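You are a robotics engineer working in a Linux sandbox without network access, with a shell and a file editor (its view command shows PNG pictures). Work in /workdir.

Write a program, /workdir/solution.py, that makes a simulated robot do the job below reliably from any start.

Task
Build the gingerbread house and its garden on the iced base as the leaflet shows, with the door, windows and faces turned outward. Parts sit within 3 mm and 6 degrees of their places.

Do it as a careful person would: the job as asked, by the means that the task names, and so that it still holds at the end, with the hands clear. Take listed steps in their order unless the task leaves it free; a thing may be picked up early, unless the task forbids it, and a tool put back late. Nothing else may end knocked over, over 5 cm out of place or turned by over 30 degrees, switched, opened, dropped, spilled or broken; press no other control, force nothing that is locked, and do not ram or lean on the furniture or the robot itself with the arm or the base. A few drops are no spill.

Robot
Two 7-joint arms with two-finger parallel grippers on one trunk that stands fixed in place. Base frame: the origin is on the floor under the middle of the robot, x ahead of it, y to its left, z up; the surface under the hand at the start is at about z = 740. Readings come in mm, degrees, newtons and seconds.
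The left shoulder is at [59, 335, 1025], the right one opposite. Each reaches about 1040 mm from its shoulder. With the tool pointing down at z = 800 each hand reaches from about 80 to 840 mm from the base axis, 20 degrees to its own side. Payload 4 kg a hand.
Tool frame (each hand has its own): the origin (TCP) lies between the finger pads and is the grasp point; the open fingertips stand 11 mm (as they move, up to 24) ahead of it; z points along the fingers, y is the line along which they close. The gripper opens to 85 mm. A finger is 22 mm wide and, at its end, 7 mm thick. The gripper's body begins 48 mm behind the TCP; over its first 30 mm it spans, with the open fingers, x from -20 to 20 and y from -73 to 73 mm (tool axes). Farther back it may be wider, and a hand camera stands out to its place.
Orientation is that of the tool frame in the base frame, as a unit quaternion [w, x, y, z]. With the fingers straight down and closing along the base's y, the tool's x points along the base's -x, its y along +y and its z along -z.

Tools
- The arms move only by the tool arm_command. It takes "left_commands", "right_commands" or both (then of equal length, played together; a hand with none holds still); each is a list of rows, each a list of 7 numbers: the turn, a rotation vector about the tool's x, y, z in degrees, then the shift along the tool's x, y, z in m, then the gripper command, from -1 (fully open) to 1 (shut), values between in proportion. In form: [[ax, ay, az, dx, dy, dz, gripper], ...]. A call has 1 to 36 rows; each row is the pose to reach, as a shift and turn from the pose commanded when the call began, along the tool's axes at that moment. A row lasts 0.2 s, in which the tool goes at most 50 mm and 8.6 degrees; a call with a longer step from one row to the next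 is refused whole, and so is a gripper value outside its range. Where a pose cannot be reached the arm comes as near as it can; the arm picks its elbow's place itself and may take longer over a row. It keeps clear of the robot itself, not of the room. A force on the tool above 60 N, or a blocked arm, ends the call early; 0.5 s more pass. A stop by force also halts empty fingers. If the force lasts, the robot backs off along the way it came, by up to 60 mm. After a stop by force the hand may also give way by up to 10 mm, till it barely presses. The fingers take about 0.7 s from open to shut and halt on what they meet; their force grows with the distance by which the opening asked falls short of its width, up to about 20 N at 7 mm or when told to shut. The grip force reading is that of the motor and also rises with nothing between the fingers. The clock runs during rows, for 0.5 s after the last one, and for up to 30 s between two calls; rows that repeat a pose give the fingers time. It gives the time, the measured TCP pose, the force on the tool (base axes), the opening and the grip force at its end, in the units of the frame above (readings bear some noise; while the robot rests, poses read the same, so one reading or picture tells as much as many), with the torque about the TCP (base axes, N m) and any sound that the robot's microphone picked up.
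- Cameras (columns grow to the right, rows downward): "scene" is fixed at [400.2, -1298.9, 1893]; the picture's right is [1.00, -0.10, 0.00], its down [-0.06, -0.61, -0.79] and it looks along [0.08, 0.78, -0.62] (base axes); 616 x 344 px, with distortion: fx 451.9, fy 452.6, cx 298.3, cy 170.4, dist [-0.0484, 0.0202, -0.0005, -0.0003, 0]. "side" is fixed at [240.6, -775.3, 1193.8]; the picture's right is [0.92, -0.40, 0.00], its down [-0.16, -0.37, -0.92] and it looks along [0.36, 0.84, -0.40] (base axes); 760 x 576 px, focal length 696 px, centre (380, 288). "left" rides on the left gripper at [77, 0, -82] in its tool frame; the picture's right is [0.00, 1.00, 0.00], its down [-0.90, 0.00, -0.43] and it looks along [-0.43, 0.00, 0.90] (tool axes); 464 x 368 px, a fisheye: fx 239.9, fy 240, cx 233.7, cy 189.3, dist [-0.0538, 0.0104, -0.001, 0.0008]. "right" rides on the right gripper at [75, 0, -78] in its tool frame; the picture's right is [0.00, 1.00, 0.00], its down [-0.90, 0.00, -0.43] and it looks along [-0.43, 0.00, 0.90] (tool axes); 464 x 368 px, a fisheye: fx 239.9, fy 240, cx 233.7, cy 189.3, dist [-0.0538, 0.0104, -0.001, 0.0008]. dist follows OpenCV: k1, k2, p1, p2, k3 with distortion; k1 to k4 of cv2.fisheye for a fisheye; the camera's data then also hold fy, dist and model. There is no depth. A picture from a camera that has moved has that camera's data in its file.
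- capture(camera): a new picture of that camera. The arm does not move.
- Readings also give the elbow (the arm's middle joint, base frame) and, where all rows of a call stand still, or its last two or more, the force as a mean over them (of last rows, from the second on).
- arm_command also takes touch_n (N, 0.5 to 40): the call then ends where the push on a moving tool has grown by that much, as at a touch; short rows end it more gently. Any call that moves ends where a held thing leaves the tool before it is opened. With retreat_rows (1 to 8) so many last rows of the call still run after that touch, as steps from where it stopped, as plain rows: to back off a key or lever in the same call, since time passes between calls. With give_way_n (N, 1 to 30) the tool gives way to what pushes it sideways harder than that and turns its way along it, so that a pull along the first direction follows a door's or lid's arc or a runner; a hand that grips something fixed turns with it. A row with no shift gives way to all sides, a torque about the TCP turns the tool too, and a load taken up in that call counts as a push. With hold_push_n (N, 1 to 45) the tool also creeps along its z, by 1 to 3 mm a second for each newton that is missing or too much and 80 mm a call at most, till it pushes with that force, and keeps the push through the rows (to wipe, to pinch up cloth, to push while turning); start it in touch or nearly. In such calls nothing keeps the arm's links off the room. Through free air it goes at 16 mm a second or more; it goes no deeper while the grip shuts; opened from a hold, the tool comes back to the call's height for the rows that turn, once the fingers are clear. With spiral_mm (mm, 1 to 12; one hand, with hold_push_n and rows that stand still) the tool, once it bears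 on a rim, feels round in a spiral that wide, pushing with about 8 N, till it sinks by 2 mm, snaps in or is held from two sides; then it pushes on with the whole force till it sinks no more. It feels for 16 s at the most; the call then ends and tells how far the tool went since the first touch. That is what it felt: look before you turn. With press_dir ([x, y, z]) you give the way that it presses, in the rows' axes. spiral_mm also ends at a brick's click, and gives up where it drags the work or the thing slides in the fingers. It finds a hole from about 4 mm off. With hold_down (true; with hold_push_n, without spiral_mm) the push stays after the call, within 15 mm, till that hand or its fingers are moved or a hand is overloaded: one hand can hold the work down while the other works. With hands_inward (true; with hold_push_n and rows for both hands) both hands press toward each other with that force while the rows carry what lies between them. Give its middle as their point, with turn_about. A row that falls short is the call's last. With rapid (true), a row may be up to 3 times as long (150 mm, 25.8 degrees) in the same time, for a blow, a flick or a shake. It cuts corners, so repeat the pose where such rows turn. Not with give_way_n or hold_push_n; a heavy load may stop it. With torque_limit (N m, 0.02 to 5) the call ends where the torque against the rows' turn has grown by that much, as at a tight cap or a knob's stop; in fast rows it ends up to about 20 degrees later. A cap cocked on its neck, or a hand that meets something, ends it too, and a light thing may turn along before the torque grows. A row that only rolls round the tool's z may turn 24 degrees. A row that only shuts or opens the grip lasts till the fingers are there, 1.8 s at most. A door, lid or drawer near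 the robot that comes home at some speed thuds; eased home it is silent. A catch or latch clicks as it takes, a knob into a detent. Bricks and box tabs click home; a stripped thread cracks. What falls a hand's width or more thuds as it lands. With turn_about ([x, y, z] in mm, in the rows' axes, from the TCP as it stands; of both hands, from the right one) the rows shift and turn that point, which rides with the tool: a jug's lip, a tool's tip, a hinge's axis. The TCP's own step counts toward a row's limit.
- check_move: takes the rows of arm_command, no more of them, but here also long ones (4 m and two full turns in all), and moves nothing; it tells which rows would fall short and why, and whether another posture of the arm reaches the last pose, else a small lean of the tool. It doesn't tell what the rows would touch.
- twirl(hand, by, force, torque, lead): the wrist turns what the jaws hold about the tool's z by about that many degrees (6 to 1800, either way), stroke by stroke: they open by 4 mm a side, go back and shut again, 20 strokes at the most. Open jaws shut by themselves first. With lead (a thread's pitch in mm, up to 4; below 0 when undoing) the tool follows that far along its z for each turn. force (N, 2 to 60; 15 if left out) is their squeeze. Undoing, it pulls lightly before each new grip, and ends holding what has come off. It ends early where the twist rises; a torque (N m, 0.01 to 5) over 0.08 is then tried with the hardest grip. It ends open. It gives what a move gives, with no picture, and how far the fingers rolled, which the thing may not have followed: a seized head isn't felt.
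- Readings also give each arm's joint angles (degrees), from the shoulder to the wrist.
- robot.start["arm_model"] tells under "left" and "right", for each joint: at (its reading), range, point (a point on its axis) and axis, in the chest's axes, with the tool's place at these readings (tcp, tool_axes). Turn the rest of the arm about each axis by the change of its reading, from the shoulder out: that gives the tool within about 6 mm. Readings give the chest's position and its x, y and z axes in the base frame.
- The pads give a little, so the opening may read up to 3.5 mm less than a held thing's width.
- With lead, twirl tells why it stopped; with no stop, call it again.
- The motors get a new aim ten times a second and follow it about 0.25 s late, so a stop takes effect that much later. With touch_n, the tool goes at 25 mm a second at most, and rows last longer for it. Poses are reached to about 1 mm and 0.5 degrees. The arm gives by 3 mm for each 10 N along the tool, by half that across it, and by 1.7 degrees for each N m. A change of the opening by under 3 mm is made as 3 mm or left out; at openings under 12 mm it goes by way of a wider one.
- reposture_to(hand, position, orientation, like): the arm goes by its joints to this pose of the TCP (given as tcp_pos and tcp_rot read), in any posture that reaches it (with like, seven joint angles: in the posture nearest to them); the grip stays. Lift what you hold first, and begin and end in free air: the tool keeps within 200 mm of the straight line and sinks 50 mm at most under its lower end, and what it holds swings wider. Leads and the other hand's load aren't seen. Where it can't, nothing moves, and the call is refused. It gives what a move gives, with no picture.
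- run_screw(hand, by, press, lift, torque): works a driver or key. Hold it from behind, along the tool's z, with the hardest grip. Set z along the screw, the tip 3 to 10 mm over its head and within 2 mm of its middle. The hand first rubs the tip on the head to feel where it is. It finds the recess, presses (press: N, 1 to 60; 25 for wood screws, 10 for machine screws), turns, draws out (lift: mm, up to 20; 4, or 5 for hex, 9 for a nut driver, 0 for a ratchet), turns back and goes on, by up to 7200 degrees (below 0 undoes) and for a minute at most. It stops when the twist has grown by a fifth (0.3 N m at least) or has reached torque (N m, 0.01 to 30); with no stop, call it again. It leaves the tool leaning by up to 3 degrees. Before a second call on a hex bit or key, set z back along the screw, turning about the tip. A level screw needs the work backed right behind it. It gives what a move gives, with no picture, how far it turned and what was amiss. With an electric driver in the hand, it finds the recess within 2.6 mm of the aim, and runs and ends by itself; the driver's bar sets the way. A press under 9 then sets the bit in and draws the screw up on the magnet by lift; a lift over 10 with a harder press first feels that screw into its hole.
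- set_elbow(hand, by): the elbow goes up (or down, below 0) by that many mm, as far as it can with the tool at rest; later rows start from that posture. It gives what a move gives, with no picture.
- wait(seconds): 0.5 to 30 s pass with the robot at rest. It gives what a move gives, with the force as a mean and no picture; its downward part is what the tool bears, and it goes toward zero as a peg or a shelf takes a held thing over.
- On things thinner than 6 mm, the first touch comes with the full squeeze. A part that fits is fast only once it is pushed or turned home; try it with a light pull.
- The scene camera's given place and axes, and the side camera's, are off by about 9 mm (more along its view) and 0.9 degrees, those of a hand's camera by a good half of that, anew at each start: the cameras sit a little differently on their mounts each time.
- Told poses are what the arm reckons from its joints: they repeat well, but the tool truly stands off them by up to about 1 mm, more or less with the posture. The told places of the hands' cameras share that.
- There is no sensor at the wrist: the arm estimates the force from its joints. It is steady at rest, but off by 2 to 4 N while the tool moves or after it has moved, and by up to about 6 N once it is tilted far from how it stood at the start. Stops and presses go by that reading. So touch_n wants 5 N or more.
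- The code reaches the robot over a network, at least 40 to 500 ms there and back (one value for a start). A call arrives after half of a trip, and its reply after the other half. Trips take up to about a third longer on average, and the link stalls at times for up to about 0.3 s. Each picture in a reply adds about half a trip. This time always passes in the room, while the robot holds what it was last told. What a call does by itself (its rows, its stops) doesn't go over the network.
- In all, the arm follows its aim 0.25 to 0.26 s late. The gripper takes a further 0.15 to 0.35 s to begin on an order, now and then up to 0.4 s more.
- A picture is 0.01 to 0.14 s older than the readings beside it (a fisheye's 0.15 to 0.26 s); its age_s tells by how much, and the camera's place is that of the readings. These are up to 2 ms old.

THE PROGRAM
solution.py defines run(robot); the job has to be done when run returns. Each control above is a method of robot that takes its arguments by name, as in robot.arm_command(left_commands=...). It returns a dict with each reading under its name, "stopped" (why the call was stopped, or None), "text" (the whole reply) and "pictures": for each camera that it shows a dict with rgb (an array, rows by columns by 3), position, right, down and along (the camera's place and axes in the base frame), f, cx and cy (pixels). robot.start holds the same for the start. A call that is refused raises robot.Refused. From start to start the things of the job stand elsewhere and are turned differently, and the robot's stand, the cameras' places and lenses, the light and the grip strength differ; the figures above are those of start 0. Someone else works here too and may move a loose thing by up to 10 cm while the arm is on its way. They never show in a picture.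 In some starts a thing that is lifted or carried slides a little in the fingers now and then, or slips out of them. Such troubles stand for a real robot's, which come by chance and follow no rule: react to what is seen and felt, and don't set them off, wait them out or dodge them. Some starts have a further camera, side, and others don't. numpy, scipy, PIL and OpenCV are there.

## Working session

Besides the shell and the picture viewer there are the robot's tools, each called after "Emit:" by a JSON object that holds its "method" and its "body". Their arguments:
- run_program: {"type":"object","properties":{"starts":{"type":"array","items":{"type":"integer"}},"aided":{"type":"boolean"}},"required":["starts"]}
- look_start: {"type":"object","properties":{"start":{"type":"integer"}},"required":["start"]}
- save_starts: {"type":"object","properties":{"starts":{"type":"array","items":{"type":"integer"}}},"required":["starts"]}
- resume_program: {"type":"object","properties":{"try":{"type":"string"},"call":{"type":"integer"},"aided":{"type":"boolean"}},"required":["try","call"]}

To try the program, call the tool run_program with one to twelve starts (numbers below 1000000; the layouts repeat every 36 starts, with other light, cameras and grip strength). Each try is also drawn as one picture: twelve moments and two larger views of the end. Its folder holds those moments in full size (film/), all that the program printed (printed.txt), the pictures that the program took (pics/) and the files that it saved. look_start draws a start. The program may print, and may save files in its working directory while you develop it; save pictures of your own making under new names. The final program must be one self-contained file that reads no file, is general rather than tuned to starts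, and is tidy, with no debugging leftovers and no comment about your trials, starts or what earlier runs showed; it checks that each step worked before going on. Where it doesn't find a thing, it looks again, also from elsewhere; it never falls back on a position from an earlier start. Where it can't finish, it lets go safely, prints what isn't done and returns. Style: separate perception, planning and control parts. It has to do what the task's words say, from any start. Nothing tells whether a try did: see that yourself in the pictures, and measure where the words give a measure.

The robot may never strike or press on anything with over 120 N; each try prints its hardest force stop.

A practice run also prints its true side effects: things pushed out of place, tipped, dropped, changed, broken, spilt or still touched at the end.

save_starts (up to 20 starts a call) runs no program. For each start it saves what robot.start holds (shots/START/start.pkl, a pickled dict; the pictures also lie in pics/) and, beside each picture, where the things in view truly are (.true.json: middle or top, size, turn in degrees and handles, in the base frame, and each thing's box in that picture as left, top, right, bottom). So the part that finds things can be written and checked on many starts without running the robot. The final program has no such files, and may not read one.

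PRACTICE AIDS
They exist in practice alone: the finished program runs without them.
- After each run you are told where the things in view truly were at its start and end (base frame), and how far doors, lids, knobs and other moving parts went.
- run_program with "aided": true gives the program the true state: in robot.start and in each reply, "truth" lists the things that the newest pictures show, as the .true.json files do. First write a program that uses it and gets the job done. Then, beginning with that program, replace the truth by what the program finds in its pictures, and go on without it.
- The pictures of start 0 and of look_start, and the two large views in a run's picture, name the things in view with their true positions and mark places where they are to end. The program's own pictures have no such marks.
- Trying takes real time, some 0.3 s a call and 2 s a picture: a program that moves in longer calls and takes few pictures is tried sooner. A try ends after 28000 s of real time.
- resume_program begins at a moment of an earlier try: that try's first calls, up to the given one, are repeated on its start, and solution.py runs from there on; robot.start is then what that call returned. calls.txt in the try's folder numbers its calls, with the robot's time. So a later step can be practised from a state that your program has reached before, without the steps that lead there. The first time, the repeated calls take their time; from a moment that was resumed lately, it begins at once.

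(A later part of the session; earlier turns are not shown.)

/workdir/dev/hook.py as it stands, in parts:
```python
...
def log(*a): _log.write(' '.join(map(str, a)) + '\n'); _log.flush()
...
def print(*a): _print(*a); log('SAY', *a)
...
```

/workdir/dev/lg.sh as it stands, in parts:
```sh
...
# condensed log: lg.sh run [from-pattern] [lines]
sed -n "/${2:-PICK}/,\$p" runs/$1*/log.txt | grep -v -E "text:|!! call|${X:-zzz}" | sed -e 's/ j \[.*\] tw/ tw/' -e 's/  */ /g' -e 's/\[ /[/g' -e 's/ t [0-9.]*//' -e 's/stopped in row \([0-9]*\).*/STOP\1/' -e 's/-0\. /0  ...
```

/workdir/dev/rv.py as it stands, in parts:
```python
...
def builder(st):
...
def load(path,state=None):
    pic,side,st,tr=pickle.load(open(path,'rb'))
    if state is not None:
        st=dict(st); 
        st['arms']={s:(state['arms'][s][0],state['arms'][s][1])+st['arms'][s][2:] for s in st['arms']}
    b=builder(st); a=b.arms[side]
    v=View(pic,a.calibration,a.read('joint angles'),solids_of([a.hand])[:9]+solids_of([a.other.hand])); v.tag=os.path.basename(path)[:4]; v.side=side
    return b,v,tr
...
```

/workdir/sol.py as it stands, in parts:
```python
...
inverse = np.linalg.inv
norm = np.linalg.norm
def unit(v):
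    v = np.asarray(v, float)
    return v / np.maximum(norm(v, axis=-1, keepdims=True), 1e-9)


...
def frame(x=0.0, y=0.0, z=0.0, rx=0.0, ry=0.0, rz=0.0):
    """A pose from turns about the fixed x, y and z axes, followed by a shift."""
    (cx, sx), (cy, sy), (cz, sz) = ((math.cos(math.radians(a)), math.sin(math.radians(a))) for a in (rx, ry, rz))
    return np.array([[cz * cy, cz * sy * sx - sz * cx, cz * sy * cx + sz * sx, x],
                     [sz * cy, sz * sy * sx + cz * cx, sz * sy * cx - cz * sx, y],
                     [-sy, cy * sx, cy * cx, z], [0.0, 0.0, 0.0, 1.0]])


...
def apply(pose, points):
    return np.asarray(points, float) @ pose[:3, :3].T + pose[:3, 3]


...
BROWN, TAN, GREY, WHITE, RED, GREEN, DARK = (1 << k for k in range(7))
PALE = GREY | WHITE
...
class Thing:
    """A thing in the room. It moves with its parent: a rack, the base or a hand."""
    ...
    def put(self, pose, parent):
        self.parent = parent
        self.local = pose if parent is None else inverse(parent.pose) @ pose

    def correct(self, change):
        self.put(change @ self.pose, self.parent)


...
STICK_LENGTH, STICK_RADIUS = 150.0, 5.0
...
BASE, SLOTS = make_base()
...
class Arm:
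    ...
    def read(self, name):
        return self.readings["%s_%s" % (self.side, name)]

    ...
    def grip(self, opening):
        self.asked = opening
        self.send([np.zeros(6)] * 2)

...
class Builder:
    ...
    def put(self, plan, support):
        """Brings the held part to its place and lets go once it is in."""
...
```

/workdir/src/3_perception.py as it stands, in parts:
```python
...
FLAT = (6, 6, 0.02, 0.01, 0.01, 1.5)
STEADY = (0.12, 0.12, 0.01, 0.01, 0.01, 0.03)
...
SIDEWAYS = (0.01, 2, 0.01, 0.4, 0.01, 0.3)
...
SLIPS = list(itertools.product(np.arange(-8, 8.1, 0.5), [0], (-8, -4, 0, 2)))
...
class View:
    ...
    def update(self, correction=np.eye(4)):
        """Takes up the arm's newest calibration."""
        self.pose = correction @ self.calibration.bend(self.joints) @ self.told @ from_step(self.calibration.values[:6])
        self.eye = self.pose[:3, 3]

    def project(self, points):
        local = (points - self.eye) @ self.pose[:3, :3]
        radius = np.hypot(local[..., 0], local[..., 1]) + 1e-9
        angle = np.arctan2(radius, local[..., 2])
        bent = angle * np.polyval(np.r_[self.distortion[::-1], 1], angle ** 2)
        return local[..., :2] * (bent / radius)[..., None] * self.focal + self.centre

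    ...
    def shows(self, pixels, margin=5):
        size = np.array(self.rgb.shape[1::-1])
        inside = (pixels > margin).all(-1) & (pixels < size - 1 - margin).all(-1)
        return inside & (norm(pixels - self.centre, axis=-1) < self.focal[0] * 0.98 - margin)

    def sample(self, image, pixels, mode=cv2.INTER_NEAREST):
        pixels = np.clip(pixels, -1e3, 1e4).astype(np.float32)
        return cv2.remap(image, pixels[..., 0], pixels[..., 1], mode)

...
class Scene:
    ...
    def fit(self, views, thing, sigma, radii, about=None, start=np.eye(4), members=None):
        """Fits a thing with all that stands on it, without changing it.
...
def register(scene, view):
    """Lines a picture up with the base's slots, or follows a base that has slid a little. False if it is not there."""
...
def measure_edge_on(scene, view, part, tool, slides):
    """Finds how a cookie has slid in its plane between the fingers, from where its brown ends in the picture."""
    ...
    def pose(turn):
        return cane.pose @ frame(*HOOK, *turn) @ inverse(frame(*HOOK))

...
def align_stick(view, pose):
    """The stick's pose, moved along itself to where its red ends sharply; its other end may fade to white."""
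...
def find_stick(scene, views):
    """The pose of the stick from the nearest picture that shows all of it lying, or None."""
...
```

View /workdir/v/a.png

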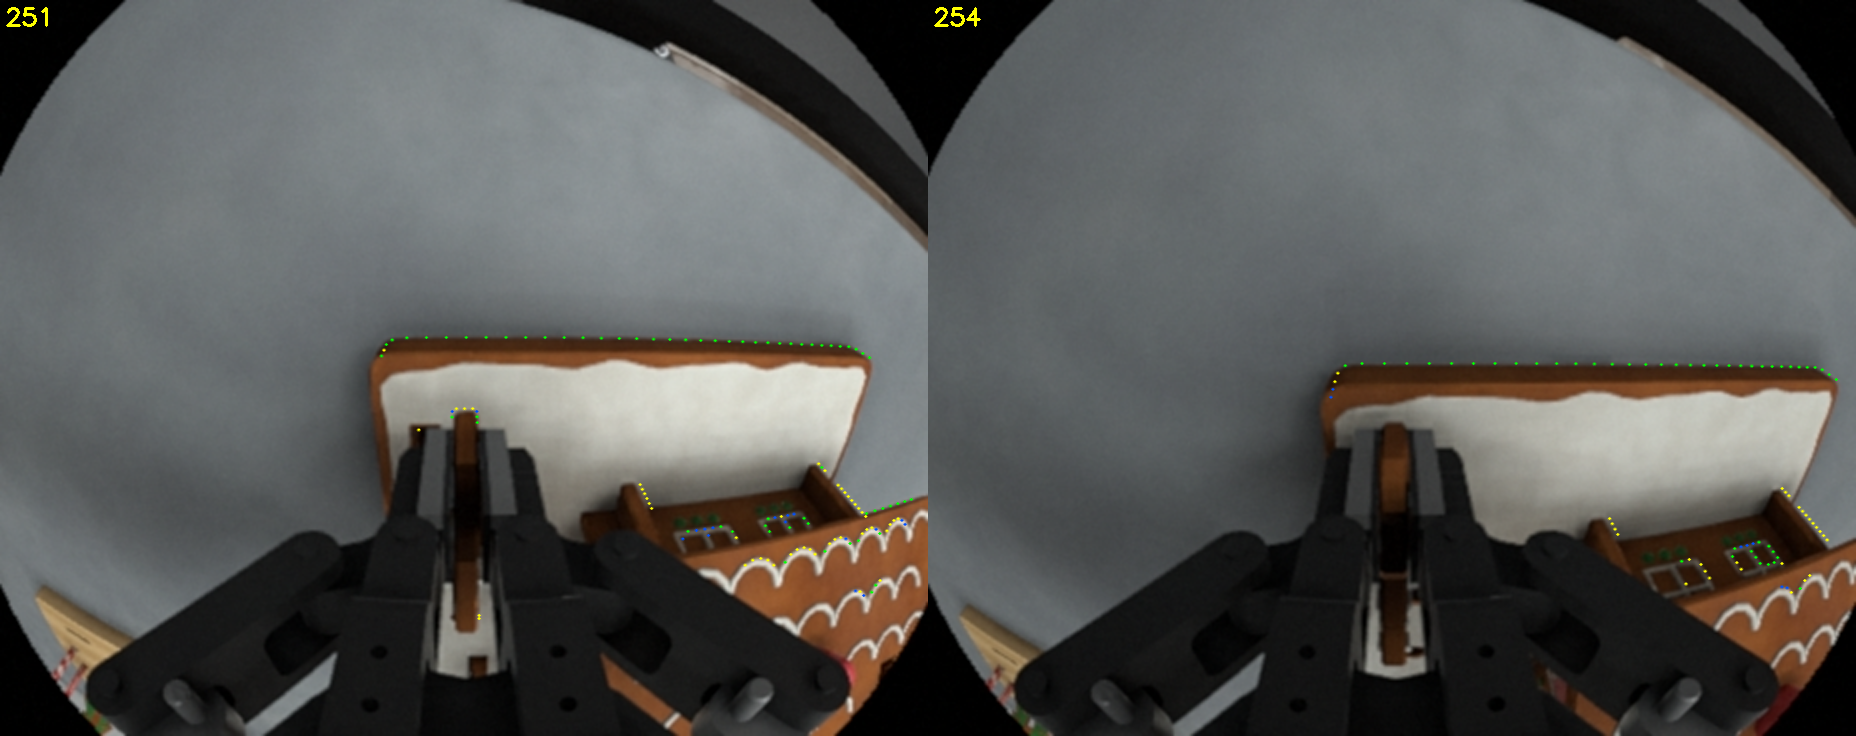

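```bash
cd /workdir && cat > dev/t83.py <<'E'
"""per view at the base: slots tight/loose fit, whole-base fit, and true offset"""
from dev.rv import *
import sys
run=glob.glob('runs/%s*'%sys.argv[1])[0]
lo=int(sys.argv[2]) if len(sys.argv)>2 else 0
for p in sorted(glob.glob(run+'/v*.pkl')):
    if not lo<=int(p[-7:-4])<=int(sys.argv[3]): continue
    b,v,tr=load(p); base=b.base
    if norm((v.eye-base.pose[:3,3])[:2])>260: continue
    sl=[Thing("slots", SLOTS, np.eye(4), base)]
    t=b.scene.fit([v],base,STEADY,(2,2),members=sl); l=b.scene.fit([v],base,FLAT,(12,6,3,2),members=sl); w=b.scene.fit([v],base,FLAT,(6,3,2),members=[base])
    B=[x for x in tr if 'iced' in x['name']]
    off=base.pose[:3,:3].T@(np.array(B[0]['centre'])-apply(base.pose,BASE.middle)) if B else None
    held=[a.load.name for a in b.arms.values() if a.load]
    f=lambda x:'%5.1f %5.1f %4.1f %3d/%3d'%(x.step[0],x.step[1],x.step[5],x.hits,x.count)
    print(v.tag,v.side[0],f(t),'|',f(l),'|',f(w),'| true',None if off is None else off[:2].round(1),*held)
E
python -m dev.t83 059_start127 20 252
```

```text
v020 l   0.0   0.0  0.0   1/199 |   4.9   6.7  0.1 191/204 |   4.9   6.6  0.1 191/204 | true [-0.   7.9]
v022 l  -0.0   0.0 -0.0   1/228 |   7.2   8.5  0.1 204/228 |   7.1   8.5  0.1 204/228 | true [-0.   7.9]
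v024 l  -0.0  -0.0 -0.0   2/189 |  -0.4   9.5 -5.5  50/223 |  -0.0  -0.9 -0.5   9/191 | true [-0.   7.9]
v026 l   0.0   0.0  0.0   1/228 |  -7.5   7.3  0.1 197/228 |  -7.5   7.3  0.1 198/228 | true [-0.   7.9]
v028 l  -0.0   0.2  0.0  69/106 |  -0.4   1.0  0.1  66/104 |  -0.5   1.0  0.1  97/137 | true [0.3 1.5]
v048 l  -0.1  -0.3 -0.0 192/206 |  -0.3  -0.5  0.1 191/206 |  -0.3  -0.5  0.1 191/206 | true [0.3 1.5] door gable
v051 l  -0.1  -0.2 -0.0 184/204 |  -0.5  -0.4  0.1 186/204 |  -0.6  -0.4  0.1 186/204 | true [0.3 1.5] door gable
v055 l   0.0  -0.4 -0.0 138/147 |   0.1  -0.8 -0.1 136/147 |   0.2  -0.8 -0.1 162/173 | true [0.3 1.5]
v064 l  -0.1   0.1 -0.0 123/142 |  -1.0   0.1  0.0 128/143 |  -1.0   0.1  0.0 128/143 | true [0.3 1.5] window gable
v067 l  -0.1  -0.3 -0.0 118/138 |  -0.7  -0.7  0.1 122/140 |  -0.7  -0.7  0.1 122/140 | true [0.3 1.5] window gable
v070 l  -0.1  -0.1 -0.0 126/142 |  -1.0  -0.2  0.1 129/142 |  -1.0  -0.2  0.1 129/142 | true [0.3 1.5] window gable
v072 l  -0.1  -0.4 -0.0 123/141 |  -0.8  -0.8  0.1 125/141 |  -0.8  -0.8  0.1 125/141 | true [0.3 1.5] window gable
v075 l  -0.1  -0.0  0.0 114/135 |  -0.8  -0.2  0.1 115/135 |  -0.8  -0.2  0.1 115/135 | true [0.3 1.5] window gable
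v079 l   0.0  -0.1 -0.0  43/103 |  -0.1  -0.3 -0.3  44/103 |  -0.0  -0.7 -0.1  92/152 | true [0.3 1.5]
v089 l  -0.1  -0.2  0.0 155/180 |  -0.6  -0.5  0.1 160/179 |  -0.6  -0.5  0.1 160/179 | true [0.3 1.5] front wall
v092 l  -0.1  -0.4  0.0 115/128 |  -0.5  -0.8  0.1 124/128 |  -0.5  -0.8  0.1 124/128 | true [0.3 1.5] front wall
v096 l  -0.1  -0.1  0.0  93/115 |  -1.2  -0.5  0.1  93/113 |  -0.5  -0.5  0.0 130/151 | true [0.3 1.5]
v110 l  -0.1   0.0  0.0 159/181 |  -0.4   0.0  0.1 162/181 |  -0.4   0.0  0.1 163/181 | true [0.3 1.5] rear wall
v113 l  -0.0  -0.0  0.0 175/179 |  -0.1  -0.1  0.1 172/179 |  -0.1  -0.1  0.1 172/179 | true [0.3 1.5] rear wall
v117 l  -0.1  -0.1 -0.0 110/125 |  -0.6  -0.3  0.0 109/125 |  -0.5  -0.2 -0.0 139/162 | true [0.3 1.5]
v126 l  -0.1  -0.1 -0.0  92/ 96 |  -0.7  -0.5  0.2  91/ 96 |  -1.0  -0.5  0.2 118/123 | true [0.3 1.5] second roof
v129 l  -0.1  -0.1 -0.0  93/ 96 |  -0.6  -0.5  0.2  92/ 96 |  -0.6  -0.5  0.2  92/ 96 | true [0.3 1.5] second roof
v133 l  -0.1  -0.1 -0.0  90/ 96 |  -0.8  -0.7  0.2  91/ 96 |  -1.6  -0.9  0.3 118/129 | true [0.3 1.5]
v142 l  -0.1  -0.2 -0.0  75/107 |  -1.5  -0.5  0.2  88/106 |  -1.5  -0.5  0.2  88/106 | true [0.3 1.5] first roof
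v145 l  -0.2  -0.2 -0.0  82/ 92 |  -1.2  -0.6  0.2  87/ 93 |  -1.2  -0.6  0.2  87/ 93 | true [0.3 1.5] first roof
v149 l  -0.0  -0.1  0.0  35/ 43 |  -1.3   0.6  0.8  38/ 46 |  -0.1  -0.6  0.2  69/ 78 | true [0.3 1.5]
v160 r   0.0   0.4  0.0 104/117 |   0.0   0.7 -0.0 104/118 |   0.0   0.7 -0.0 104/118 | true [0.3 1.5] gingerbread man
v163 r   0.0   0.3  0.0  89/ 91 |   0.2   0.7 -0.1  89/ 91 |   0.2   0.7 -0.1  89/ 91 | true [0.3 1.5] gingerbread man
v167 r  -0.0   0.3  0.0 113/149 |  -0.3   1.2 -0.0 115/150 |  -0.4   1.4 -0.0 164/199 | true [0.3 1.5]
v178 r  -0.0   0.4  0.0  62/ 72 |  -0.1   1.0  0.0  69/ 72 |  -0.2   0.9  0.1 104/109 | true [0.3 1.5] snowman
v181 r   0.0   0.3  0.0  67/ 72 |   0.1   0.9 -0.0  64/ 67 |  -0.2   0.7  0.1 101/103 | true [0.3 1.5] snowman
v185 r   0.0   0.3  0.0  43/120 |   0.4   2.2 -0.2  98/119 |   0.2   2.2 -0.1 144/168 | true [0.3 1.5]
v188 r  -0.0  -0.1 -0.0  44/ 48 |  -0.1  -1.3  0.3  44/ 47 |  -0.2  -1.8  0.4  77/ 80 | true [-0.2 -0.8]
v199 r  -0.1  -0.3 -0.0  57/ 68 |  -0.6  -1.3  0.1  58/ 64 |  -0.8  -1.4  0.1  95/101 | true [-0.2 -0.8] forked tree
v202 r  -0.0  -0.3 -0.0  32/ 60 |  -0.7  -2.0  0.2  52/ 56 |  -0.8  -1.9  0.2  88/ 93 | true [-0.2 -0.8] forked tree
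v206 r  -0.1  -0.1 -0.0  20/ 63 |  -2.0  -1.0  0.1  39/ 63 |  -2.0  -1.0  0.1  38/ 62 | true [-0.2 -0.8]
v208 r   0.0   0.0  0.0   0/  0 |   0.0   0.0  0.0   0/  0 |   0.0  -1.4  0.2  12/ 12 | true [-0.2 -0.8]
v215 r  -0.0  -0.1 -0.0  32/ 46 |  -0.9  -1.6  0.1  34/ 46 |  -1.0  -1.7  0.2  48/ 61 | true [-0.2 -0.8] peppermint stick
v221 r  -0.1  -0.2 -0.0  64/107 |  -1.3  -1.7  0.2  81/107 |  -1.3  -1.7  0.1  81/107 | true [-0.2 -0.8]
v231 r  -0.0  -0.1 -0.0  24/ 38 |  -0.5  -1.0 -0.0  27/ 42 |  -0.6  -1.4  0.2  64/ 78 | true [-0.2 -0.8] first fence
v234 r   0.0  -0.1 -0.0  15/ 28 |  -0.1  -1.8  0.2  22/ 26 |  -0.2  -1.7  0.2  55/ 62 | true [-0.2 -0.8] first fence
v251 r   0.0  -0.0  0.0   1/  3 |  -0.7  -2.5  0.3   2/  4 |  -0.2  -1.7  0.2  38/ 40 | true [-0.2 -0.8] second fence
```

```bash
cd /workdir && cat > dev/t84.py <<'E'
"""relative error of held cookies against the base under register variants"""
from dev.rv import *
import sys,re
V={'none':None,'A':(0.12,0.03,'s',(2,2)),'s.4':(0.4,0.1,'s',(4,2,2)),'s1':(1,0.2,'s',(4,2,2)),'w.25':(0.25,0.06,'w',(4,2,2)),'w.5':(0.5,0.1,'w',(4,2,2)),'w1':(1,0.2,'w',(4,2,2)),'w3':(3,0.6,'w',(4,2,2))}
R=[]
for run in sorted(sum((glob.glob('runs/%s*'%a) for a in sys.argv[1:]),[])):
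    txt=open(run+'/log.txt').read()
    for m in re.finditer(r'^PUT (.*) call \d+\n(?:.*\n){1,3}?  look (v\d+)',txt,re.M):
        if any(k in m[1] for k in ('roof','stick','cane','spot','old')): continue
        row=[]
        for k,var in V.items():
            b,v,tr=load('%s/%s.pkl'%(run,m[2])); base=b.base
            B=[x for x in tr if 'iced' in x['name']]
            arm=[a for a in b.arms.values() if a.load][0]; part=arm.load
            if not B: break
            off=(np.array(B[0]['centre'])-apply(base.pose,BASE.middle))*(1,1,0)
            if norm(off)>4: break
            if var:
                f=b.scene.fit([v],base,(var[0],var[0],.01,.01,.01,var[1]),var[3],members=[base] if var[2]=='w' else [Thing("slots", SLOTS, np.eye(4), base)])
                v.update(inverse(f.change))
            part.correct(b.scene.fit([v], part, SIDEWAYS, (6, 3, 2), arm.pose @ frame(z=12)).change)
            measure_edge_on(b.scene, v, part, arm.pose, SLIPS)
            c=apply(part.pose,part.model.middle); t=min(tr,key=lambda t:norm(np.array(t['centre'])-c))
            row.append(part.pose[:3,:3].T@(np.array(t['centre'])-c-off))
        else: R.append((run[-8:],m[1],np.array(row)))
pickle.dump(R,open('/tmp/t84.pkl','wb'))
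E=np.array([r[2] for r in R]); print(len(E))
for i,k in enumerate(V): print(k,'rms',np.sqrt((E[:,i]**2).mean(0)).round(2),'n|y|>1.65',(abs(E[:,i,1])>1.65).sum(),'n|x|>2.2',(abs(E[:,i,0])>2.2).sum(),'max',abs(E[:,i]).max(0).round(1))
E
time python -m dev.t84 059 056
```

```text
Still running in the background as job /tmp/bash_jobs.1000/284c3fa6854a (pid 15834).
```

```bash
cd /workdir && tac runs/059_start123/log.txt | sed -n '1,/DONE pointed/p' | tac | grep -v -E "text:|!! call|fit base" | sed -e 's/ err.* F / F /' -e 's/ j \[.*\] tw/ tw/' -e 's/  */ /g' -e 's/\[ /[/g' -e 's/ t [0-9.]*//' -e 's/stopped in row \([0-9]*\).*/STOP\1/' | grep -v " move " | cut -c1-150 | head -50
```

```text
 DONE pointed tree est err [0.32 -0.98 -1.5 -1.07 -0.36 1.07] true e cookie [0.34 1.48 -0. ] dyaw 0.2 tilt 0
PICK rear cane right call 276 cost 0.1 lean 0 hold [10.2 0. 68.6 -0. -0. -90. ] cpu 157
 look v279 right
 fit rear cane 1 [-0.09 -0.04 -0.04 0.47 -0.76 0.33] 60/81
 grip 282 right 24.5 27.1 9.4
PUT left cane call 284
 look v286 right
 measured True rear cane true ndy cane [-0. -2.13 -1.54] dyaw -4.6 tilt 2
 stem [-0.52 -1.83 0.14 -2.1 0.6 0.01] true ndy cane [0.25 -1.23 -1.6 ] dyaw -4.6 tilt 2
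 look v289 right
 measured True rear cane true ndy cane [0.21 -1.47 -2.06] dyaw -5.4 tilt 0
 grip 290 right 35 35.2 0.0
 look v293 right
 measured True rear cane true ndy cane [0.5 -1.64 -0.13] dyaw -2.5 tilt 5
 DONE left cane est err [0.25 0.07 -0.07 -1.59 5. -3.14] true ndy cane [2.99 -1.49 -1.2 ] dyaw -5.8 tilt 5
PICK front cane right call 293 cost 0.0 lean 0 hold [10.2 0. 68.6 -0. -0. -90. ] cpu 161
 look v295 right
 fit front cane 1 [-0.09 -0.03 -0.04 0.36 0.43 0.75] 65/82
 grip 298 right 24.5 27.1 11.0
 grip 300 right 35 35.6 0.1
PICK front cane right call 301 cost 1.1 lean 0 hold [10.2 -0. 68.6 0. -0. 90. ] cpu 161
 look v304 right
 fit front cane 1 [0.07 -0.06 -0.04 1.38 1.41 -0.88] 59/85
 grip 307 right 24.5 27.1 8.4
PUT right cane call 309
 look v311 right
 measured True front cane true ndy cane [0.2 -1.58 0.05] dyaw 0.5 tilt 2
 stem [1.05 -2.62 -0.13 -3. -1.2 -0.03] true ndy cane [-0.28 -0.39 -0. ] dyaw 0.5 tilt 2
 look v314 right
 measured True front cane true ndy cane [0.48 -0.77 1.78] dyaw -5.5 tilt 1
 grip 315 right 35 35.2 0.0
 look v318 right
 measured True front cane true ndy cane [0.01 1.18 -0.86] dyaw -5.7 tilt 1
 DONE right cane est err [-0.32 -0.17 -0.07 3.87 1.54 -1.07] true ndy cane [0.4 -0.96 -1.2 ] dyaw -6.8 tilt 1
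END sim 748.6 pics 75 cpu 165
```

```bash
cd /workdir && for s in 122 128; do grep -B16 -A12 "hand missed" runs/059_start$s/log.txt | grep -E "PICK|look|fit|stick|locate|SAY|grip" | sed -e 's/  */ /g' -e 's/\[ /[/g' | cut -c1-130 | awk '!/grip/ || (++g<=2)'; done; grep -n "def spun" -A6 src/1_geometry.py; grep -n "^def \|^class " src/1_geometry.py | tr '\n' ' '; cat /tmp/bash_jobs.1000/284c3fa6854a/stdout
```

```text
 look v130 left t 329.6
 grip 133 left 17.8 17.5 0.1
 grip 134 left 35.2 35.5 0.1
SAY Setback: the hand missed the first roof.
PICK first roof left call 143 cost 0.5 lean 0 hold [-1.48 -2.56 34.16 7.33 -12.69 59.69] cpu 68
 look v145 left t 354.6
 look v147 left t 357.4
 locate first roof True [548.81 352.69 737.85] 161.8 0.2 true ead roof [-1.21 0.74 3.15] dyaw 0.2 tilt 0
SAY Setback: the first roof was not in its place.
PICK first roof left call 147 cost 0.9 lean 0 hold [-1.48 -2.56 34.16 7.33 -12.69 59.69] cpu 70
 look v149 left t 361.1
 look v322 right t 769.8
 stick (array([689.63, 0.74, 745. ]), -90.2, 0.0)
 grip 325 right 7.2 6.8 0.0
 grip 326 right 24 23.9 0.0
SAY Setback: the hand missed the peppermint stick.
PICK peppermint stick left call 335 cost 2.3 lean 0 hold [0. -0. 21. 0. -0. 180.] cpu 196
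 look v339 left t 800.8
 stick None
 look v341 left t 803.1
 stick (array([627.91, -13.54, 745. ]), 67.9, 0.0)
SAY Setback: the peppermint stick was not in its place.
PICK peppermint stick right call 341 cost 1.6 lean 0 hold [-0. 0. 21. 0. -0. 0.] cpu 196
71:def spun(pose, angle):
72-    return turned(pose, UP * angle, pose[:3, 3])
73-
74-
75-def gap(a, b):
76-    """The distance and the angle between two poses."""
77-    step = to_step(inverse(a) @ b)
25:def unit(v): 30:def dot(a, b): 34:def make_pose(rotation, position): 40:def frame(x=0.0, y=0.0, z=0.0, rx=0.0, ry=0.0, rz=0.0): 48:def from_step(step): 53:def to_step(pose): 57:def apply(pose, points): 61:def shifted(pose, shift): 65:def turned(pose, rotation_vector, point): 71:def spun(pose, angle): 75:def gap(a, b): 81:def even_steps(poses, shift, turn): 89:def heading(pose): 93:def slant(pose): 97:def level(pose): 101:def direction(angle): 105:def along_line(point, line): 111:def smooth(share): 116:def arc(x, y, radius, start, stop, count): 120:def circle(x, y, radius, count=16): 124:def rectangle(x, y, width, depth): 128:def mirrored(half): 133:def spread(length, spacing): 148:class Features: 174:def marks(points, height, kind, inside, outside, closed=False, spacing=4.0): 184:class Prism: 236:def first_hits(solids, origin, rays): 243:def solids_of(things): 247:def margin(model, pose, cloud): 253:class Model: 263:class Thing: 
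```

```bash
cd /workdir && sleep 120; cat /tmp/bash_jobs.1000/284c3fa6854a/stdout /tmp/bash_jobs.1000/284c3fa6854a/stderr; sed -n 1,22p src/1_geometry.py; sed -n 97,113p src/1_geometry.py; sed -n 236,280p src/1_geometry.py; cat dev/tp.py | head -20; cat dev/ed.py
```

```text
"""Builds the gingerbread house and its garden on the iced base, as the leaflet shows.

Lengths are in mm, angles in degrees, poses are 4 x 4 matrices. The parts of this file:
geometry, the kit, perception, planning, control and the job itself.
"""
import contextlib
import functools
import itertools
import math

import cv2
import numpy as np
from scipy.optimize import linprog
from scipy.spatial.transform import Rotation

# =====================================================================================
# Geometry
# =====================================================================================

UP = np.array([0.0, 0.0, 1.0])
inverse = np.linalg.inv
norm = np.linalg.norm
def level(pose):
    return frame(*pose[:3, 3], rz=heading(pose))


def direction(angle):
    return np.array([math.cos(math.radians(angle)), math.sin(math.radians(angle)), 0.0])


def along_line(point, line):
    """The pose at a point whose x runs along a line and whose y is level."""
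    y = unit(np.cross(UP, line))
    return make_pose(np.c_[unit(line), y, np.cross(unit(line), y)], point)


def smooth(share):
    share = min(max(share, 0.0), 1.0)
    return share * share * (3 - 2 * share)
def first_hits(solids, origin, rays):
    """Where each ray first meets one of the solids (pairs of a prism and a pose), and its colour (0 for a miss)."""
    entries = np.array([solid.entry(pose, origin, rays) for solid, pose in solids])
    colours = np.array([solid.colour for solid, _ in solids])
    return entries.min(0), colours[entries.argmin(0)] * np.isfinite(entries.min(0))


def solids_of(things):
    return [(solid, thing.pose) for thing in things for solid in thing.model.solids]


def margin(model, pose, cloud):
    """The level distance of points from the outline of a thing; below 0 where they lie inside it."""
    beyond = np.abs(apply(inverse(level(pose)), cloud) - model.middle)[:, :2] - np.ptp(model.bounds, axis=0)[:2] / 2
    return (norm(np.maximum(beyond, 0), axis=1) + np.minimum(beyond.max(1), 0)).min()


class Model:
    """The shape and the look of one kind of thing."""

    def __init__(self, solids, features):
        self.solids, self.features = solids, features
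        self.cloud = np.vstack([solid.cloud() for solid in solids])
        self.bounds = np.array([self.cloud.min(0), self.cloud.max(0)])
        self.middle = self.bounds.mean(0)


class Thing:
    """A thing in the room. It moves with its parent: a rack, the base or a hand."""

    def __init__(self, name, model, local, parent=None):
        self.name, self.model, self.local, self.parent = name, model, local, parent

    @property
    def pose(self):
        return self.local if self.parent is None else self.parent.pose @ self.local

    def put(self, pose, parent):
        self.parent = parent
        self.local = pose if parent is None else inverse(parent.pose) @ pose

    def correct(self, change):
        self.put(change @ self.pose, self.parent)


import sol, pickle, time, json
from sol import *
from dev.show import grid, sv, up
from dev.truth import truth, named
np.set_printoptions(precision=2,suppress=True,linewidth=170)
def toolpose(rep,h):
    q=rep[h+'_tcp_rot']; return make_pose(Rotation.from_quat([*q[1:],q[0]]).as_matrix(),rep[h+'_tcp_pos'])
def cals(st): return {h:Calibration(st['arm_model'][h],frame(*st['chest position'])) for h in ('left','right')}
def mkview(pic,rep,h,C): return View(pic,C[h],rep[h+'_joint angles'],solids_of([Thing('h',hand_model(round(rep[h+'_gripper_width'])),toolpose(rep,h))])[:9])
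PAL={BROWN:(150,80,20),TAN:(230,200,100),GREY:(120,120,120),WHITE:(255,255,255),RED:(255,0,0),GREEN:(0,200,0),DARK:(0,0,60)}
def labim(v):
    o=np.zeros(v.rgb.shape,np.uint8)
    for k,c in PAL.items(): o[v.labels==k]=c
    return o
def draw(v,scene,things,S=2,radius=2,im=None):
    im=up(v.rgb.astype(np.uint8),S) if im is None else im
    f=sum((t.model.features.moved(t.pose) for t in things),Features())
    f=v.visible(f,list(dict.fromkeys(list(scene)+list(things))))
    if len(f):
        ok,off,_=v.match(f,radius); uv=(v.project(f.vectors[:,0])+.5)*S-.5
def sub(f,a,b):
    f='/workdir/src/'+{1:'1_geometry',2:'2_kit',3:'3_perception',4:'4_planning',5:'5_control',6:'6_job'}[f]+'.py'
    s=open(f).read(); assert s.count(a)==1,(f,a,s.count(a)); open(f,'w').write(s.replace(a,b))
def between(f,a,b,new):
    p='/workdir/src/'+{1:'1_geometry',2:'2_kit',3:'3_perception',4:'4_planning',5:'5_control',6:'6_job'}[f]+'.py'
    s=open(p).read(); assert s.count(a)==1,(a,s.count(a)); i=s.index(a); j=s.index(b,i) if b else len(s)
    open(p,'w').write(s[:i]+new+s[j:])
```

```bash
cd /workdir && cat > dev/t85.py <<'E'
"""collect stick views (free on the table, on the ridge) with truth"""
from dev.rv import *
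import re
D=[]
for run in sorted(glob.glob('runs/05[1-9]*')):
    if not os.path.exists(run+'/log.txt'): continue
    txt=open(run+'/log.txt').read()
    tags=[(m[1],'pick') for m in re.finditer(r'PICK peppermint.*\n(?:.*\n){1,3}?  look (v\d+).*\n  stick \(',txt)]
    for m in re.finditer(r'PUT peppermint stick(?:.*\n)+?  grip.*\n((?:.*\n)+?)  DONE',txt): tags+=[(t,'ridge') for t in re.findall(r'look (v\d+)',m[1])[:3]]
    for tag,kind in tags:
        try: b,v,tr=load('%s/%s.pkl'%(run,tag))
        except Exception as e: continue
        T=[t for t in tr if 'stick' in t['name']]; B=[t for t in tr if 'iced' in t['name']]
        if not T or any(a.load for a in b.arms.values()): continue
        c=np.array(T[0]['centre'],float)
        if kind=='ridge':
            if b.stick.parent is not b.base or not B: continue
            register(b.scene,v); c=c-(np.array(B[0]['centre'])-apply(b.base.pose,BASE.middle))*(1,1,0)
        D.append((run[5:],tag,kind,v,b.scene,c,T[0]))
pickle.dump(D,open('/tmp/t85.pkl','wb')); print(len(D),sum(d[2]=='ridge' for d in D))
E
python -m dev.t85;  cat /tmp/bash_jobs.1000/284c3fa6854a/stdout
```

```text
83 27
```

```bash
cd /workdir && cat > dev/t86.py <<'E'
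from dev.rv import *
D=pickle.load(open('/tmp/t85.pkl','rb'))
def new_align(view,pose,acr=np.arange(-6,6.1,1.5),pen=1.0):
    shifts, half, eye = np.arange(-30, 30, 0.25), STICK_LENGTH / 2, apply(inverse(pose), view.eye)
    side = unit(np.cross(eye, (1, 0, 0)))
    worth = np.zeros(len(shifts))
    for end, across in itertools.product((-1, 1), acr):
        outline = half + 0.85*STICK_RADIUS * abs(eye[0] - end * half) / norm(eye[1:])
        line = (shifts[:, None] + end * (outline + np.array([-12, -8, -4, -2,-1, 1,2])))[..., None] * (1, 0, 0) + side * across
        pixels=view.project(apply(pose, line))
        c = view.sample(view.rgb, pixels, cv2.INTER_LINEAR); lab=view.sample(view.labels,pixels)
        ok=(lab[:,:4]&(RED|PALE)>0).all(1)&view.shows(pixels).all(1)
        worth += ok*np.maximum(norm(c[:,3:5].mean(1)-c[:,5:].mean(1),axis=1)-pen*norm(c[:,:3]-c[:,3:4],axis=2).max(1),0)
    return pose @ frame(shifts[worth.argmax()])
rows=[]
for run,tag,kind,v,scene,c,T in D:
    st=scene['peppermint stick']; p0=st.pose
    if kind=='pick':
        p0=find_stick(scene,[v])
        if p0 is None: continue
    else: p0=p0@frame(z=-1.37)
    e=lambda p:(p[:3,3]-c)@p0[:3,0]
    rows.append((kind,[e(align_stick(v,p0)),e(new_align(v,p0)),e(new_align(v,p0,pen=2)),e(new_align(v,p0,np.arange(-4,4.1,1)))],run,tag,apply(inverse(p0),v.eye).round()))
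for k in ('pick','ridge'):
    E=np.array([r[1] for r in rows if r[0]==k]); print(k,len(E),'rms',np.sqrt((E**2).mean(0)),'max',abs(E).max(0))
    for r in rows:
        if r[0]==k and abs(r[1][1])>1.6: print('  ',np.array(r[1]),*r[2:])
E
python -m dev.t86;  cat /tmp/bash_jobs.1000/284c3fa6854a/stdout
```

```text
/workdir/dev/t86.py:25: RuntimeWarning: Mean of empty slice.
  E=np.array([r[1] for r in rows if r[0]==k]); print(k,len(E),'rms',np.sqrt((E**2).mean(0)),'max',abs(E).max(0))
numpy/_core/_methods.py:144: RuntimeWarning: invalid value encountered in scalar divide
  ret = ret.dtype.type(ret / rcount)
Traceback (most recent call last):
  File "/workdir/dev/t86.py", line 25, in <module>
    E=np.array([r[1] for r in rows if r[0]==k]); print(k,len(E),'rms',np.sqrt((E**2).mean(0)),'max',abs(E).max(0))
                                                                                                    ~~~~~~~~~~^^^
ValueError: zero-size array to reduction operation maximum which has no identity
```

```bash
cd /workdir && python - <<'E'
import re
s=open('dev/t86.py').read()
s=s.replace("rows=[]\n","""M={t.name:t.model for t in builder(pickle.load(open('runs/059_start120/end.pkl','rb'))).scene}
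for d in D:
    for t in d[4]: t.model=M[t.name]
rows=[]
""")
open('dev/t86.py','w').write(s)
E
python -m dev.t86;  cat /tmp/bash_jobs.1000/284c3fa6854a/stdout
```

```text
pick 56 rms [1.41 4.9  5.22 4.91] max [ 4.09 24.89 24.89 24.89]
   [0.71 2.21 2.21 2.21] 053_start92 v175 [-51.  -3. 178.]
   [ 0.83 24.08 23.58 24.33] 056_start110 v030 [-79.  -1. 156.]
   [2.48 2.48 2.48 2.23] 056_start110 v288 [-82.  -3. 160.]
   [4.09 2.84 2.59 2.59] 056_start111 v028 [-33.  -2. 160.]
   [0.56 3.31 3.31 2.81] 056_start111 v039 [-56.   1. 160.]
   [-1.64 -2.14 -2.14 -2.14] 056_start111 v206 [-68.  -0. 146.]
   [2.21 1.71 1.96 1.71] 056_start113 v204 [-77.  -8. 166.]
   [  3.36 -24.89 -24.89 -24.89] 056_start115 v030 [-76.  -2. 140.]
   [ 1.35 -6.15 15.6  -6.4 ] 056_start117 v035 [-23.  -4. 179.]
   [0.74 4.24 4.24 4.24] 056_start118 v034 [-125.   -9.  118.]
   [-0.43  2.32  2.57  2.32] 056_start118 v213 [-78.  -5. 156.]
   [ 0.35 -1.9  -1.65 -1.65] 059_start117 v241 [-46.  -2. 179.]
   [2.11 2.61 2.36 2.36] 059_start121 v031 [-107.   -5.  176.]
   [-2.64 -1.64 -1.64 -1.64] 059_start123 v204 [-56.   2. 164.]
   [0.88 1.88 1.88 1.88] 059_start127 v208 [-74.  -1. 162.]
   [-0.08  1.67  1.67  1.67] 059_start128 v141 [-51.  -7. 157.]
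ridge 27 rms [ 1.29 12.49 13.16  8.42] max [ 3.45 27.04 27.04 20.1 ]
   [ -1.65 -16.65 -16.9  -16.65] 051_start76 v263 [-12. -32. 206.]
   [ -1.4 -18.4 -18.4 -18.4] 051_start80 v209 [-19. -33. 197.]
   [0.03 2.28 2.28 2.28] 051_start98 v237 [-16.  16. 204.]
   [ -1.27 -23.02 -23.02  -0.77] 056_start110 v301 [-27. -22. 208.]
   [  0.61 -21.14 -21.39  -1.89] 056_start112 v242 [-27.  29. 205.]
   [ 0.43 14.68 14.93 14.68] 056_start113 v217 [  9. -42. 210.]
   [-0.47 18.28 18.28 -0.22] 056_start114 v225 [ 22. -13. 207.]
   [  0.15 -20.1  -20.1  -20.1 ] 056_start116 v225 [-24. -27. 210.]
   [-0.15 18.85 18.85 18.6 ] 056_start118 v226 [ 15.  16. 206.]
   [-0.62  1.63  1.38  1.63] 056_start118 v228 [-69. -65. 182.]
   [1.64 2.39 2.39 2.39] 056_start118 v230 [ 58. -90. 177.]
   [ 0.71 15.96 15.96 -0.79] 059_start121 v260 [  9.  27. 204.]
   [-0.98 17.02 17.02 17.02] 059_start122 v236 [ 18.  12. 205.]
   [ 1.79 27.04 27.04  2.04] 059_start127 v221 [ 32.  10. 208.]
   [-0.64 -4.39 -4.39 -4.39] 059_start128 v357 [ 14. -22. 206.]
```

```bash
cd /workdir && cat > dev/t86.py <<'E'
from dev.rv import *
D=pickle.load(open('/tmp/t85.pkl','rb'))
M={t.name:t.model for t in builder(pickle.load(open('runs/059_start120/end.pkl','rb'))).scene}
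for d in D:
    for t in d[4]: t.model=M[t.name]
def prof(view,pose,shifts,acr,steps):
    half, eye = STICK_LENGTH / 2, apply(inverse(pose), view.eye)
    side = unit(np.cross(eye, (1, 0, 0))); out=[]
    for end in (-1,1):
        o=[]
        for across in acr:
            outline = half + math.sqrt(max(25-across**2,0)) * abs(eye[0] - end * half) / norm(eye[1:])
            line = (shifts[:, None] + end * (outline + np.array(steps)))[..., None] * (1, 0, 0) + side * across
            o.append(view.sample(view.rgb, view.project(apply(pose, line)), cv2.INTER_LINEAR))
        out.append(o)
    return np.array(out)   # end, across, shift, step, rgb
def red(view,pose,w=30,acr=range(-6,7,1)):
    sh=np.arange(-w,w,.25); c=prof(view,pose,sh,acr,(-2,-1,1,2))
    r=np.maximum(c[...,0]-c[...,1]-2*abs(c[...,1]-c[...,2]),0)
    return pose@frame(sh[(r@(1,1,-1,-1)).sum((0,1)).argmax()])
def gen(view,pose,w=5,acr=(-3,-1.5,0,1.5,3),mode=0):
    sh=np.arange(-w,w,.25); c=prof(view,pose,sh,acr,(-1.5,-.75,.75,1.5))
    d=c[...,:2,:].mean(-2)-c[...,2:,:].mean(-2)
    if mode==0: s=np.maximum(d[...,0],0)+np.maximum(d[...,0]-d[...,1],0)*(c[...,0,1]-c[...,0,2]<15)
    elif mode==1: s=norm(d,axis=-1)
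    else: s=d[...,0]
    return pose@frame(sh[s.sum((0,1)).argmax()])
rows=[]
for run,tag,kind,v,scene,c,T in D:
    st=scene['peppermint stick']; p0=st.pose
    if kind=='pick':
        p0=find_stick(scene,[v])
        if p0 is None: continue
    else:
        p0=p0@frame(z=-1.37); st.put(p0,st.parent); f=scene.fit([v],st,(0.01,2,0.01,0.01,0.01,2),(6,3,2)); p0=f.change@p0
    e=lambda p:(p[:3,3]-c)@p0[:3,0]
    r=red(v,p0)
    rows.append((kind,[e(align_stick(v,p0)),e(r)]+[e(gen(v,r,mode=m)) for m in (0,1,2)],run,tag,apply(inverse(p0),v.eye).round()))
for k in ('pick','ridge'):
    E=np.array([r[1] for r in rows if r[0]==k]); print(k,len(E),'rms',np.sqrt((E**2).mean(0)),'max',abs(E).max(0))
    for r in rows:
        if r[0]==k and abs(np.array(r[1])[1:]).max()>(1.6 if k=='ridge' else 2.6): print('  ',np.array(r[1]),*r[2:])
E
python -m dev.t86;  cat /tmp/bash_jobs.1000/284c3fa6854a/stdout
```

```text
pick 56 rms [1.41 1.45 1.42 1.43 1.79] max [4.09 4.34 3.99 4.24 5.85]
   [2.48 2.98 2.23 1.98 2.23] 056_start110 v288 [-82.  -3. 160.]
   [4.09 4.34 3.34 3.09 3.09] 056_start111 v028 [-33.  -2. 160.]
   [0.56 1.56 3.06 3.06 3.06] 056_start111 v039 [-56.   1. 160.]
   [ 3.36  3.61 -0.14  0.11 -0.14] 056_start115 v030 [-76.  -2. 140.]
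   [ 1.35  1.1  -0.4  -0.15  5.85] 056_start117 v035 [-23.  -4. 179.]
   [0.74 0.99 3.99 4.24 3.99] 056_start118 v034 [-125.   -9.  118.]
   [ 1.01  1.01 -0.49 -0.24  5.76] 059_start117 v033 [-22.  -4. 179.]
ridge 27 rms [1.28 0.83 0.96 1.42 1.33] max [3.2  1.95 2.28 3.89 4.14]
   [-1.65 -0.65 -0.4  -2.15 -0.15] 051_start76 v263 [-12. -31. 206.]
   [-0.22 -0.22  2.28  2.28  2.28] 051_start98 v237 [-16.  16. 204.]
   [ 0.61  0.11 -1.14 -1.89 -1.14] 056_start112 v242 [-27.  29. 205.]
   [-0.38  1.12  1.62  1.87  1.87] 056_start118 v228 [-69. -65. 182.]
   [1.65 1.9  1.9  2.15 2.15] 056_start118 v230 [ 58. -91. 177.]
   [-3.2  -1.95 -0.45 -0.45 -0.2 ] 059_start117 v256 [  2. -77. 200.]
   [-1.48 -0.73  1.02  2.02  1.77] 059_start123 v217 [-20.  -3. 212.]
   [ 1.01  0.76 -0.99 -0.24 -1.74] 059_start124 v222 [ 21.   7. 211.]
   [1.79 1.54 1.79 2.04 1.79] 059_start127 v221 [ 32.  10. 208.]
   [-0.39 -0.14 -0.14 -3.89 -4.14] 059_start128 v357 [ 14. -22. 206.]
```

```bash
cd /workdir && python - <<'E'
s=open('dev/t85.py').read()
s=s.replace("    for tag,kind in tags:","    tags+=[(m[1],'hand') for m in re.finditer(r'PUT peppermint stick.*\\n(?:.*\\n){1,3}?  look (v\\d+)',txt)]\n    for tag,kind in tags:")
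s=s.replace("if not T or any(a.load for a in b.arms.values()): continue","if not T or any(a.load for a in b.arms.values())!=(kind=='hand'): continue")
s=s.replace("if kind=='ridge':\n            if b.stick.parent is not b.base or not B: continue\n            register(b.scene,v);","if kind!='pick':\n            if (kind=='ridge' and b.stick.parent is not b.base) or not B: continue\n            register(b.scene,v)\n            if kind=='hand':\n                a=b.stick.parent; b.stick.correct(b.scene.fit([v],b.stick,(0.01,1,0.3,0.01,1,0.5),(12,6,3,2),a.pose@frame(z=12)).change); b.stick.put(b.stick.pose,None)\n            ")
s=s.replace("             c=c-","            c=c-")
open('dev/t85.py','w').write(s)
E
python -m dev.t85; cat > dev/t86.py <<'E'
from dev.rv import *
D=pickle.load(open('/tmp/t85.pkl','rb'))
M={t.name:t.model for t in builder(pickle.load(open('runs/059_start120/end.pkl','rb'))).scene}
for d in D:
    for t in d[4]: t.model=M[t.name]
def al(view,pose,reach,wl,pw,lam=0):
    shifts, half, eye = np.arange(-reach, reach, 0.25), STICK_LENGTH / 2, apply(inverse(pose), view.eye)
    side, worth = unit(np.cross(eye, (1, 0, 0))), -lam*np.abs(shifts)
    for end, across in itertools.product((-1, 1), range(-6, 7)):
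        slope = abs(eye[0] - end * half) / norm(eye[1:])
        outline = half + slope * math.sqrt(max(STICK_RADIUS ** 2 - across ** 2, 0))
        pixels = view.project(apply(pose, (shifts[:, None] + end * (outline + np.array([-2, -1, 1, 2])))[..., None] * (1, 0, 0) + side * across))
        red, green, blue = view.sample(view.rgb, pixels, cv2.INTER_LINEAR).transpose(2, 0, 1)
        sweet = np.maximum(red - green - 2 * np.abs(green - blue), 0) + wl * red * (abs(across) < 3)
        worth += sweet @ (1, 1, -1, -1) * view.shows(pixels).all(1) / (1 + slope**2)**pw
    return pose @ frame(shifts[worth.argmax()])
rows=[]
for run,tag,kind,v,scene,c,T in D:
    st=scene['peppermint stick']; p0=st.pose
    if kind=='pick':
        p0=find_stick(scene,[v])
        if p0 is None: continue
    elif kind=='ridge':
        p0=p0@frame(z=-1.37); st.put(p0,st.parent); f=scene.fit([v],st,(0.01,2,0.01,0.01,0.01,2),(6,3,2)); p0=f.change@p0
    e=lambda p:(p[:3,3]-c)@p0[:3,0]
    R=30 if kind=='pick' else 15
    rows.append((kind,[e(p0),e(align_stick(v,p0))]+[e(al(v,p0,R,*a)) for a in ((0,0),(0,2),(.5,2),(1,2),(.5,3,15),(1,3,30))],run,tag,apply(inverse(p0),v.eye).round()))
for k in ('pick','ridge','hand'):
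    E=np.array([r[1] for r in rows if r[0]==k]); print(k,len(E),'rms',np.sqrt((E**2).mean(0)),'max',abs(E).max(0))
    for r in rows:
        if r[0]==k and abs(np.array(r[1])[4:]).max()>{'ridge':1.6,'pick':2.8,'hand':1.6}[k]: print('  ',np.array(r[1]).round(1),*r[2:])
E
python -m dev.t86;  cat /tmp/bash_jobs.1000/284c3fa6854a/stdout
```

```text
107 27
pick 56 rms [1.42 1.41 1.45 1.55 2.01 2.01 1.79 2.01] max [4.09 4.09 4.34 4.34 6.99 6.99 6.4  6.74]
   [4.1 4.1 4.3 4.3 4.1 3.6 4.1 4.1] 056_start111 v028 [-33.  -2. 160.]
   [0.6 0.6 1.6 2.1 2.8 3.1 2.8 3.3] 056_start111 v039 [-56.   1. 160.]
   [ 1.3  1.3  1.1  1.1 -6.4 -6.4 -6.4 -6.4] 056_start117 v035 [-23.  -4. 179.]
   [1.  0.7 1.  1.  4.5 4.5 4.  4. ] 056_start118 v034 [-125.   -9.  118.]
   [ 1.   1.   1.   1.  -7.  -7.   1.8 -6.7] 059_start117 v033 [-22.  -4. 179.]
   [2.4 2.1 1.9 2.6 2.6 2.9 2.6 2.9] 059_start121 v031 [-107.   -5.  176.]
ridge 27 rms [1.64 1.28 0.83 0.8  0.78 0.85 0.78 0.83] max [4.89 3.2  1.95 1.95 1.9  1.9  1.9  1.9 ]
   [-0.4 -0.4  1.1  1.1  1.9  1.9  1.9  1.9] 056_start118 v228 [-69. -65. 182.]
   [-1.9  1.6  1.9  1.9  1.9  1.9  1.9  1.9] 056_start118 v230 [ 58. -91. 177.]
   [2.5 1.8 1.5 1.3 1.5 1.8 1.5 1.8] 059_start127 v221 [ 32.  10. 208.]
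hand 24 rms [1.44 2.38 1.49 1.46 2.24 2.21 1.1  2.14] max [2.82 5.78 3.44 3.94 9.89 9.89 2.54 9.39]
   [-0.1 -3.9 -3.1  1.9  1.6  1.4  1.6  1.4] 051_start83 v232 [-70.  -5. 100.]
   [-2.6 -3.4 -2.4 -2.4  9.9  9.9 -2.4  9.4] 059_start117 v248 [ 41.   4. 126.]
   [2.8 2.6 2.3 2.6 2.3 2.3 2.3 2.3] 059_start121 v254 [-74.  -0. 103.]
   [1.8 2.8 2.5 2.8 2.5 2.3 2.5 2.3] 059_start127 v215 [-73.  -0. 109.]
```

```bash
cd /workdir && sed -i 's/for a in ((0,0),(0,2),(.5,2),(1,2),(.5,3,15),(1,3,30))/for a in ((0,2,10),(0,3,15),(0,2,30),(.25,2,20),(.25,3,15),(.5,3,30))/; s/np.array(r\[1\])\[4:\]/np.array(r[1])[2:]/' dev/t86.py && python -m dev.t86;  cat /tmp/bash_jobs.1000/284c3fa6854a/stdout
```

```text
pick 56 rms [1.42 1.41 1.54 1.55 1.49 1.53 1.58 1.77] max [4.09 4.09 4.34 4.34 4.09 4.09 4.09 6.15]
   [2.5 2.5 3.  3.  2.7 2.7 2.7 2.7] 056_start110 v288 [-82.  -3. 160.]
   [4.1 4.1 4.3 4.3 4.1 4.1 4.1 4.1] 056_start111 v028 [-33.  -2. 160.]
   [0.6 0.6 1.8 2.1 1.8 2.3 2.8 2.8] 056_start111 v039 [-56.   1. 160.]
   [3.4 3.4 3.6 3.6 3.6 3.6 3.6 3.6] 056_start115 v030 [-76.  -2. 140.]
   [ 1.3  1.3  1.1  1.3  1.3  1.3  1.3 -6.2] 056_start117 v035 [-23.  -4. 179.]
ridge 27 rms [1.64 1.28 0.77 0.76 0.79 0.74 0.78 0.78] max [4.89 3.2  1.9  1.9  1.9  1.9  1.9  1.9 ]
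   [-0.4 -0.4  1.1  1.1  1.1  1.6  1.9  1.9] 056_start118 v228 [-69. -65. 182.]
   [-1.9  1.6  1.9  1.9  1.9  1.9  1.9  1.9] 056_start118 v230 [ 58. -91. 177.]
   [ 1.  -3.2 -1.7 -1.7 -1.7 -1.2 -1.2 -1. ] 059_start117 v256 [  2. -77. 200.]
   [2.5 1.8 1.3 1.3 1.5 1.5 1.5 1.8] 059_start127 v221 [ 32.  10. 208.]
hand 24 rms [1.44 2.38 1.25 1.15 1.16 1.1  1.1  1.11] max [2.82 5.78 2.79 2.79 2.79 2.54 2.54 2.54]
   [-0.1 -3.9  1.9  1.9  1.9  1.6  1.6  1.6] 051_start83 v232 [-70.  -5. 100.]
   [ 0.7  4.7  2.2  0.7  0.7 -0.1 -0.1 -0.1] 056_start112 v236 [ 76.  -1. 104.]
   [-2.6 -3.4 -2.4 -2.4 -2.4 -2.4 -2.4 -2.4] 059_start117 v248 [ 41.   4. 126.]
   [2.8 2.6 2.6 2.6 2.6 2.3 2.3 2.3] 059_start121 v254 [-74.  -0. 103.]
   [1.8 2.8 2.8 2.8 2.8 2.5 2.5 2.5] 059_start127 v215 [-73.  -0. 109.]
```

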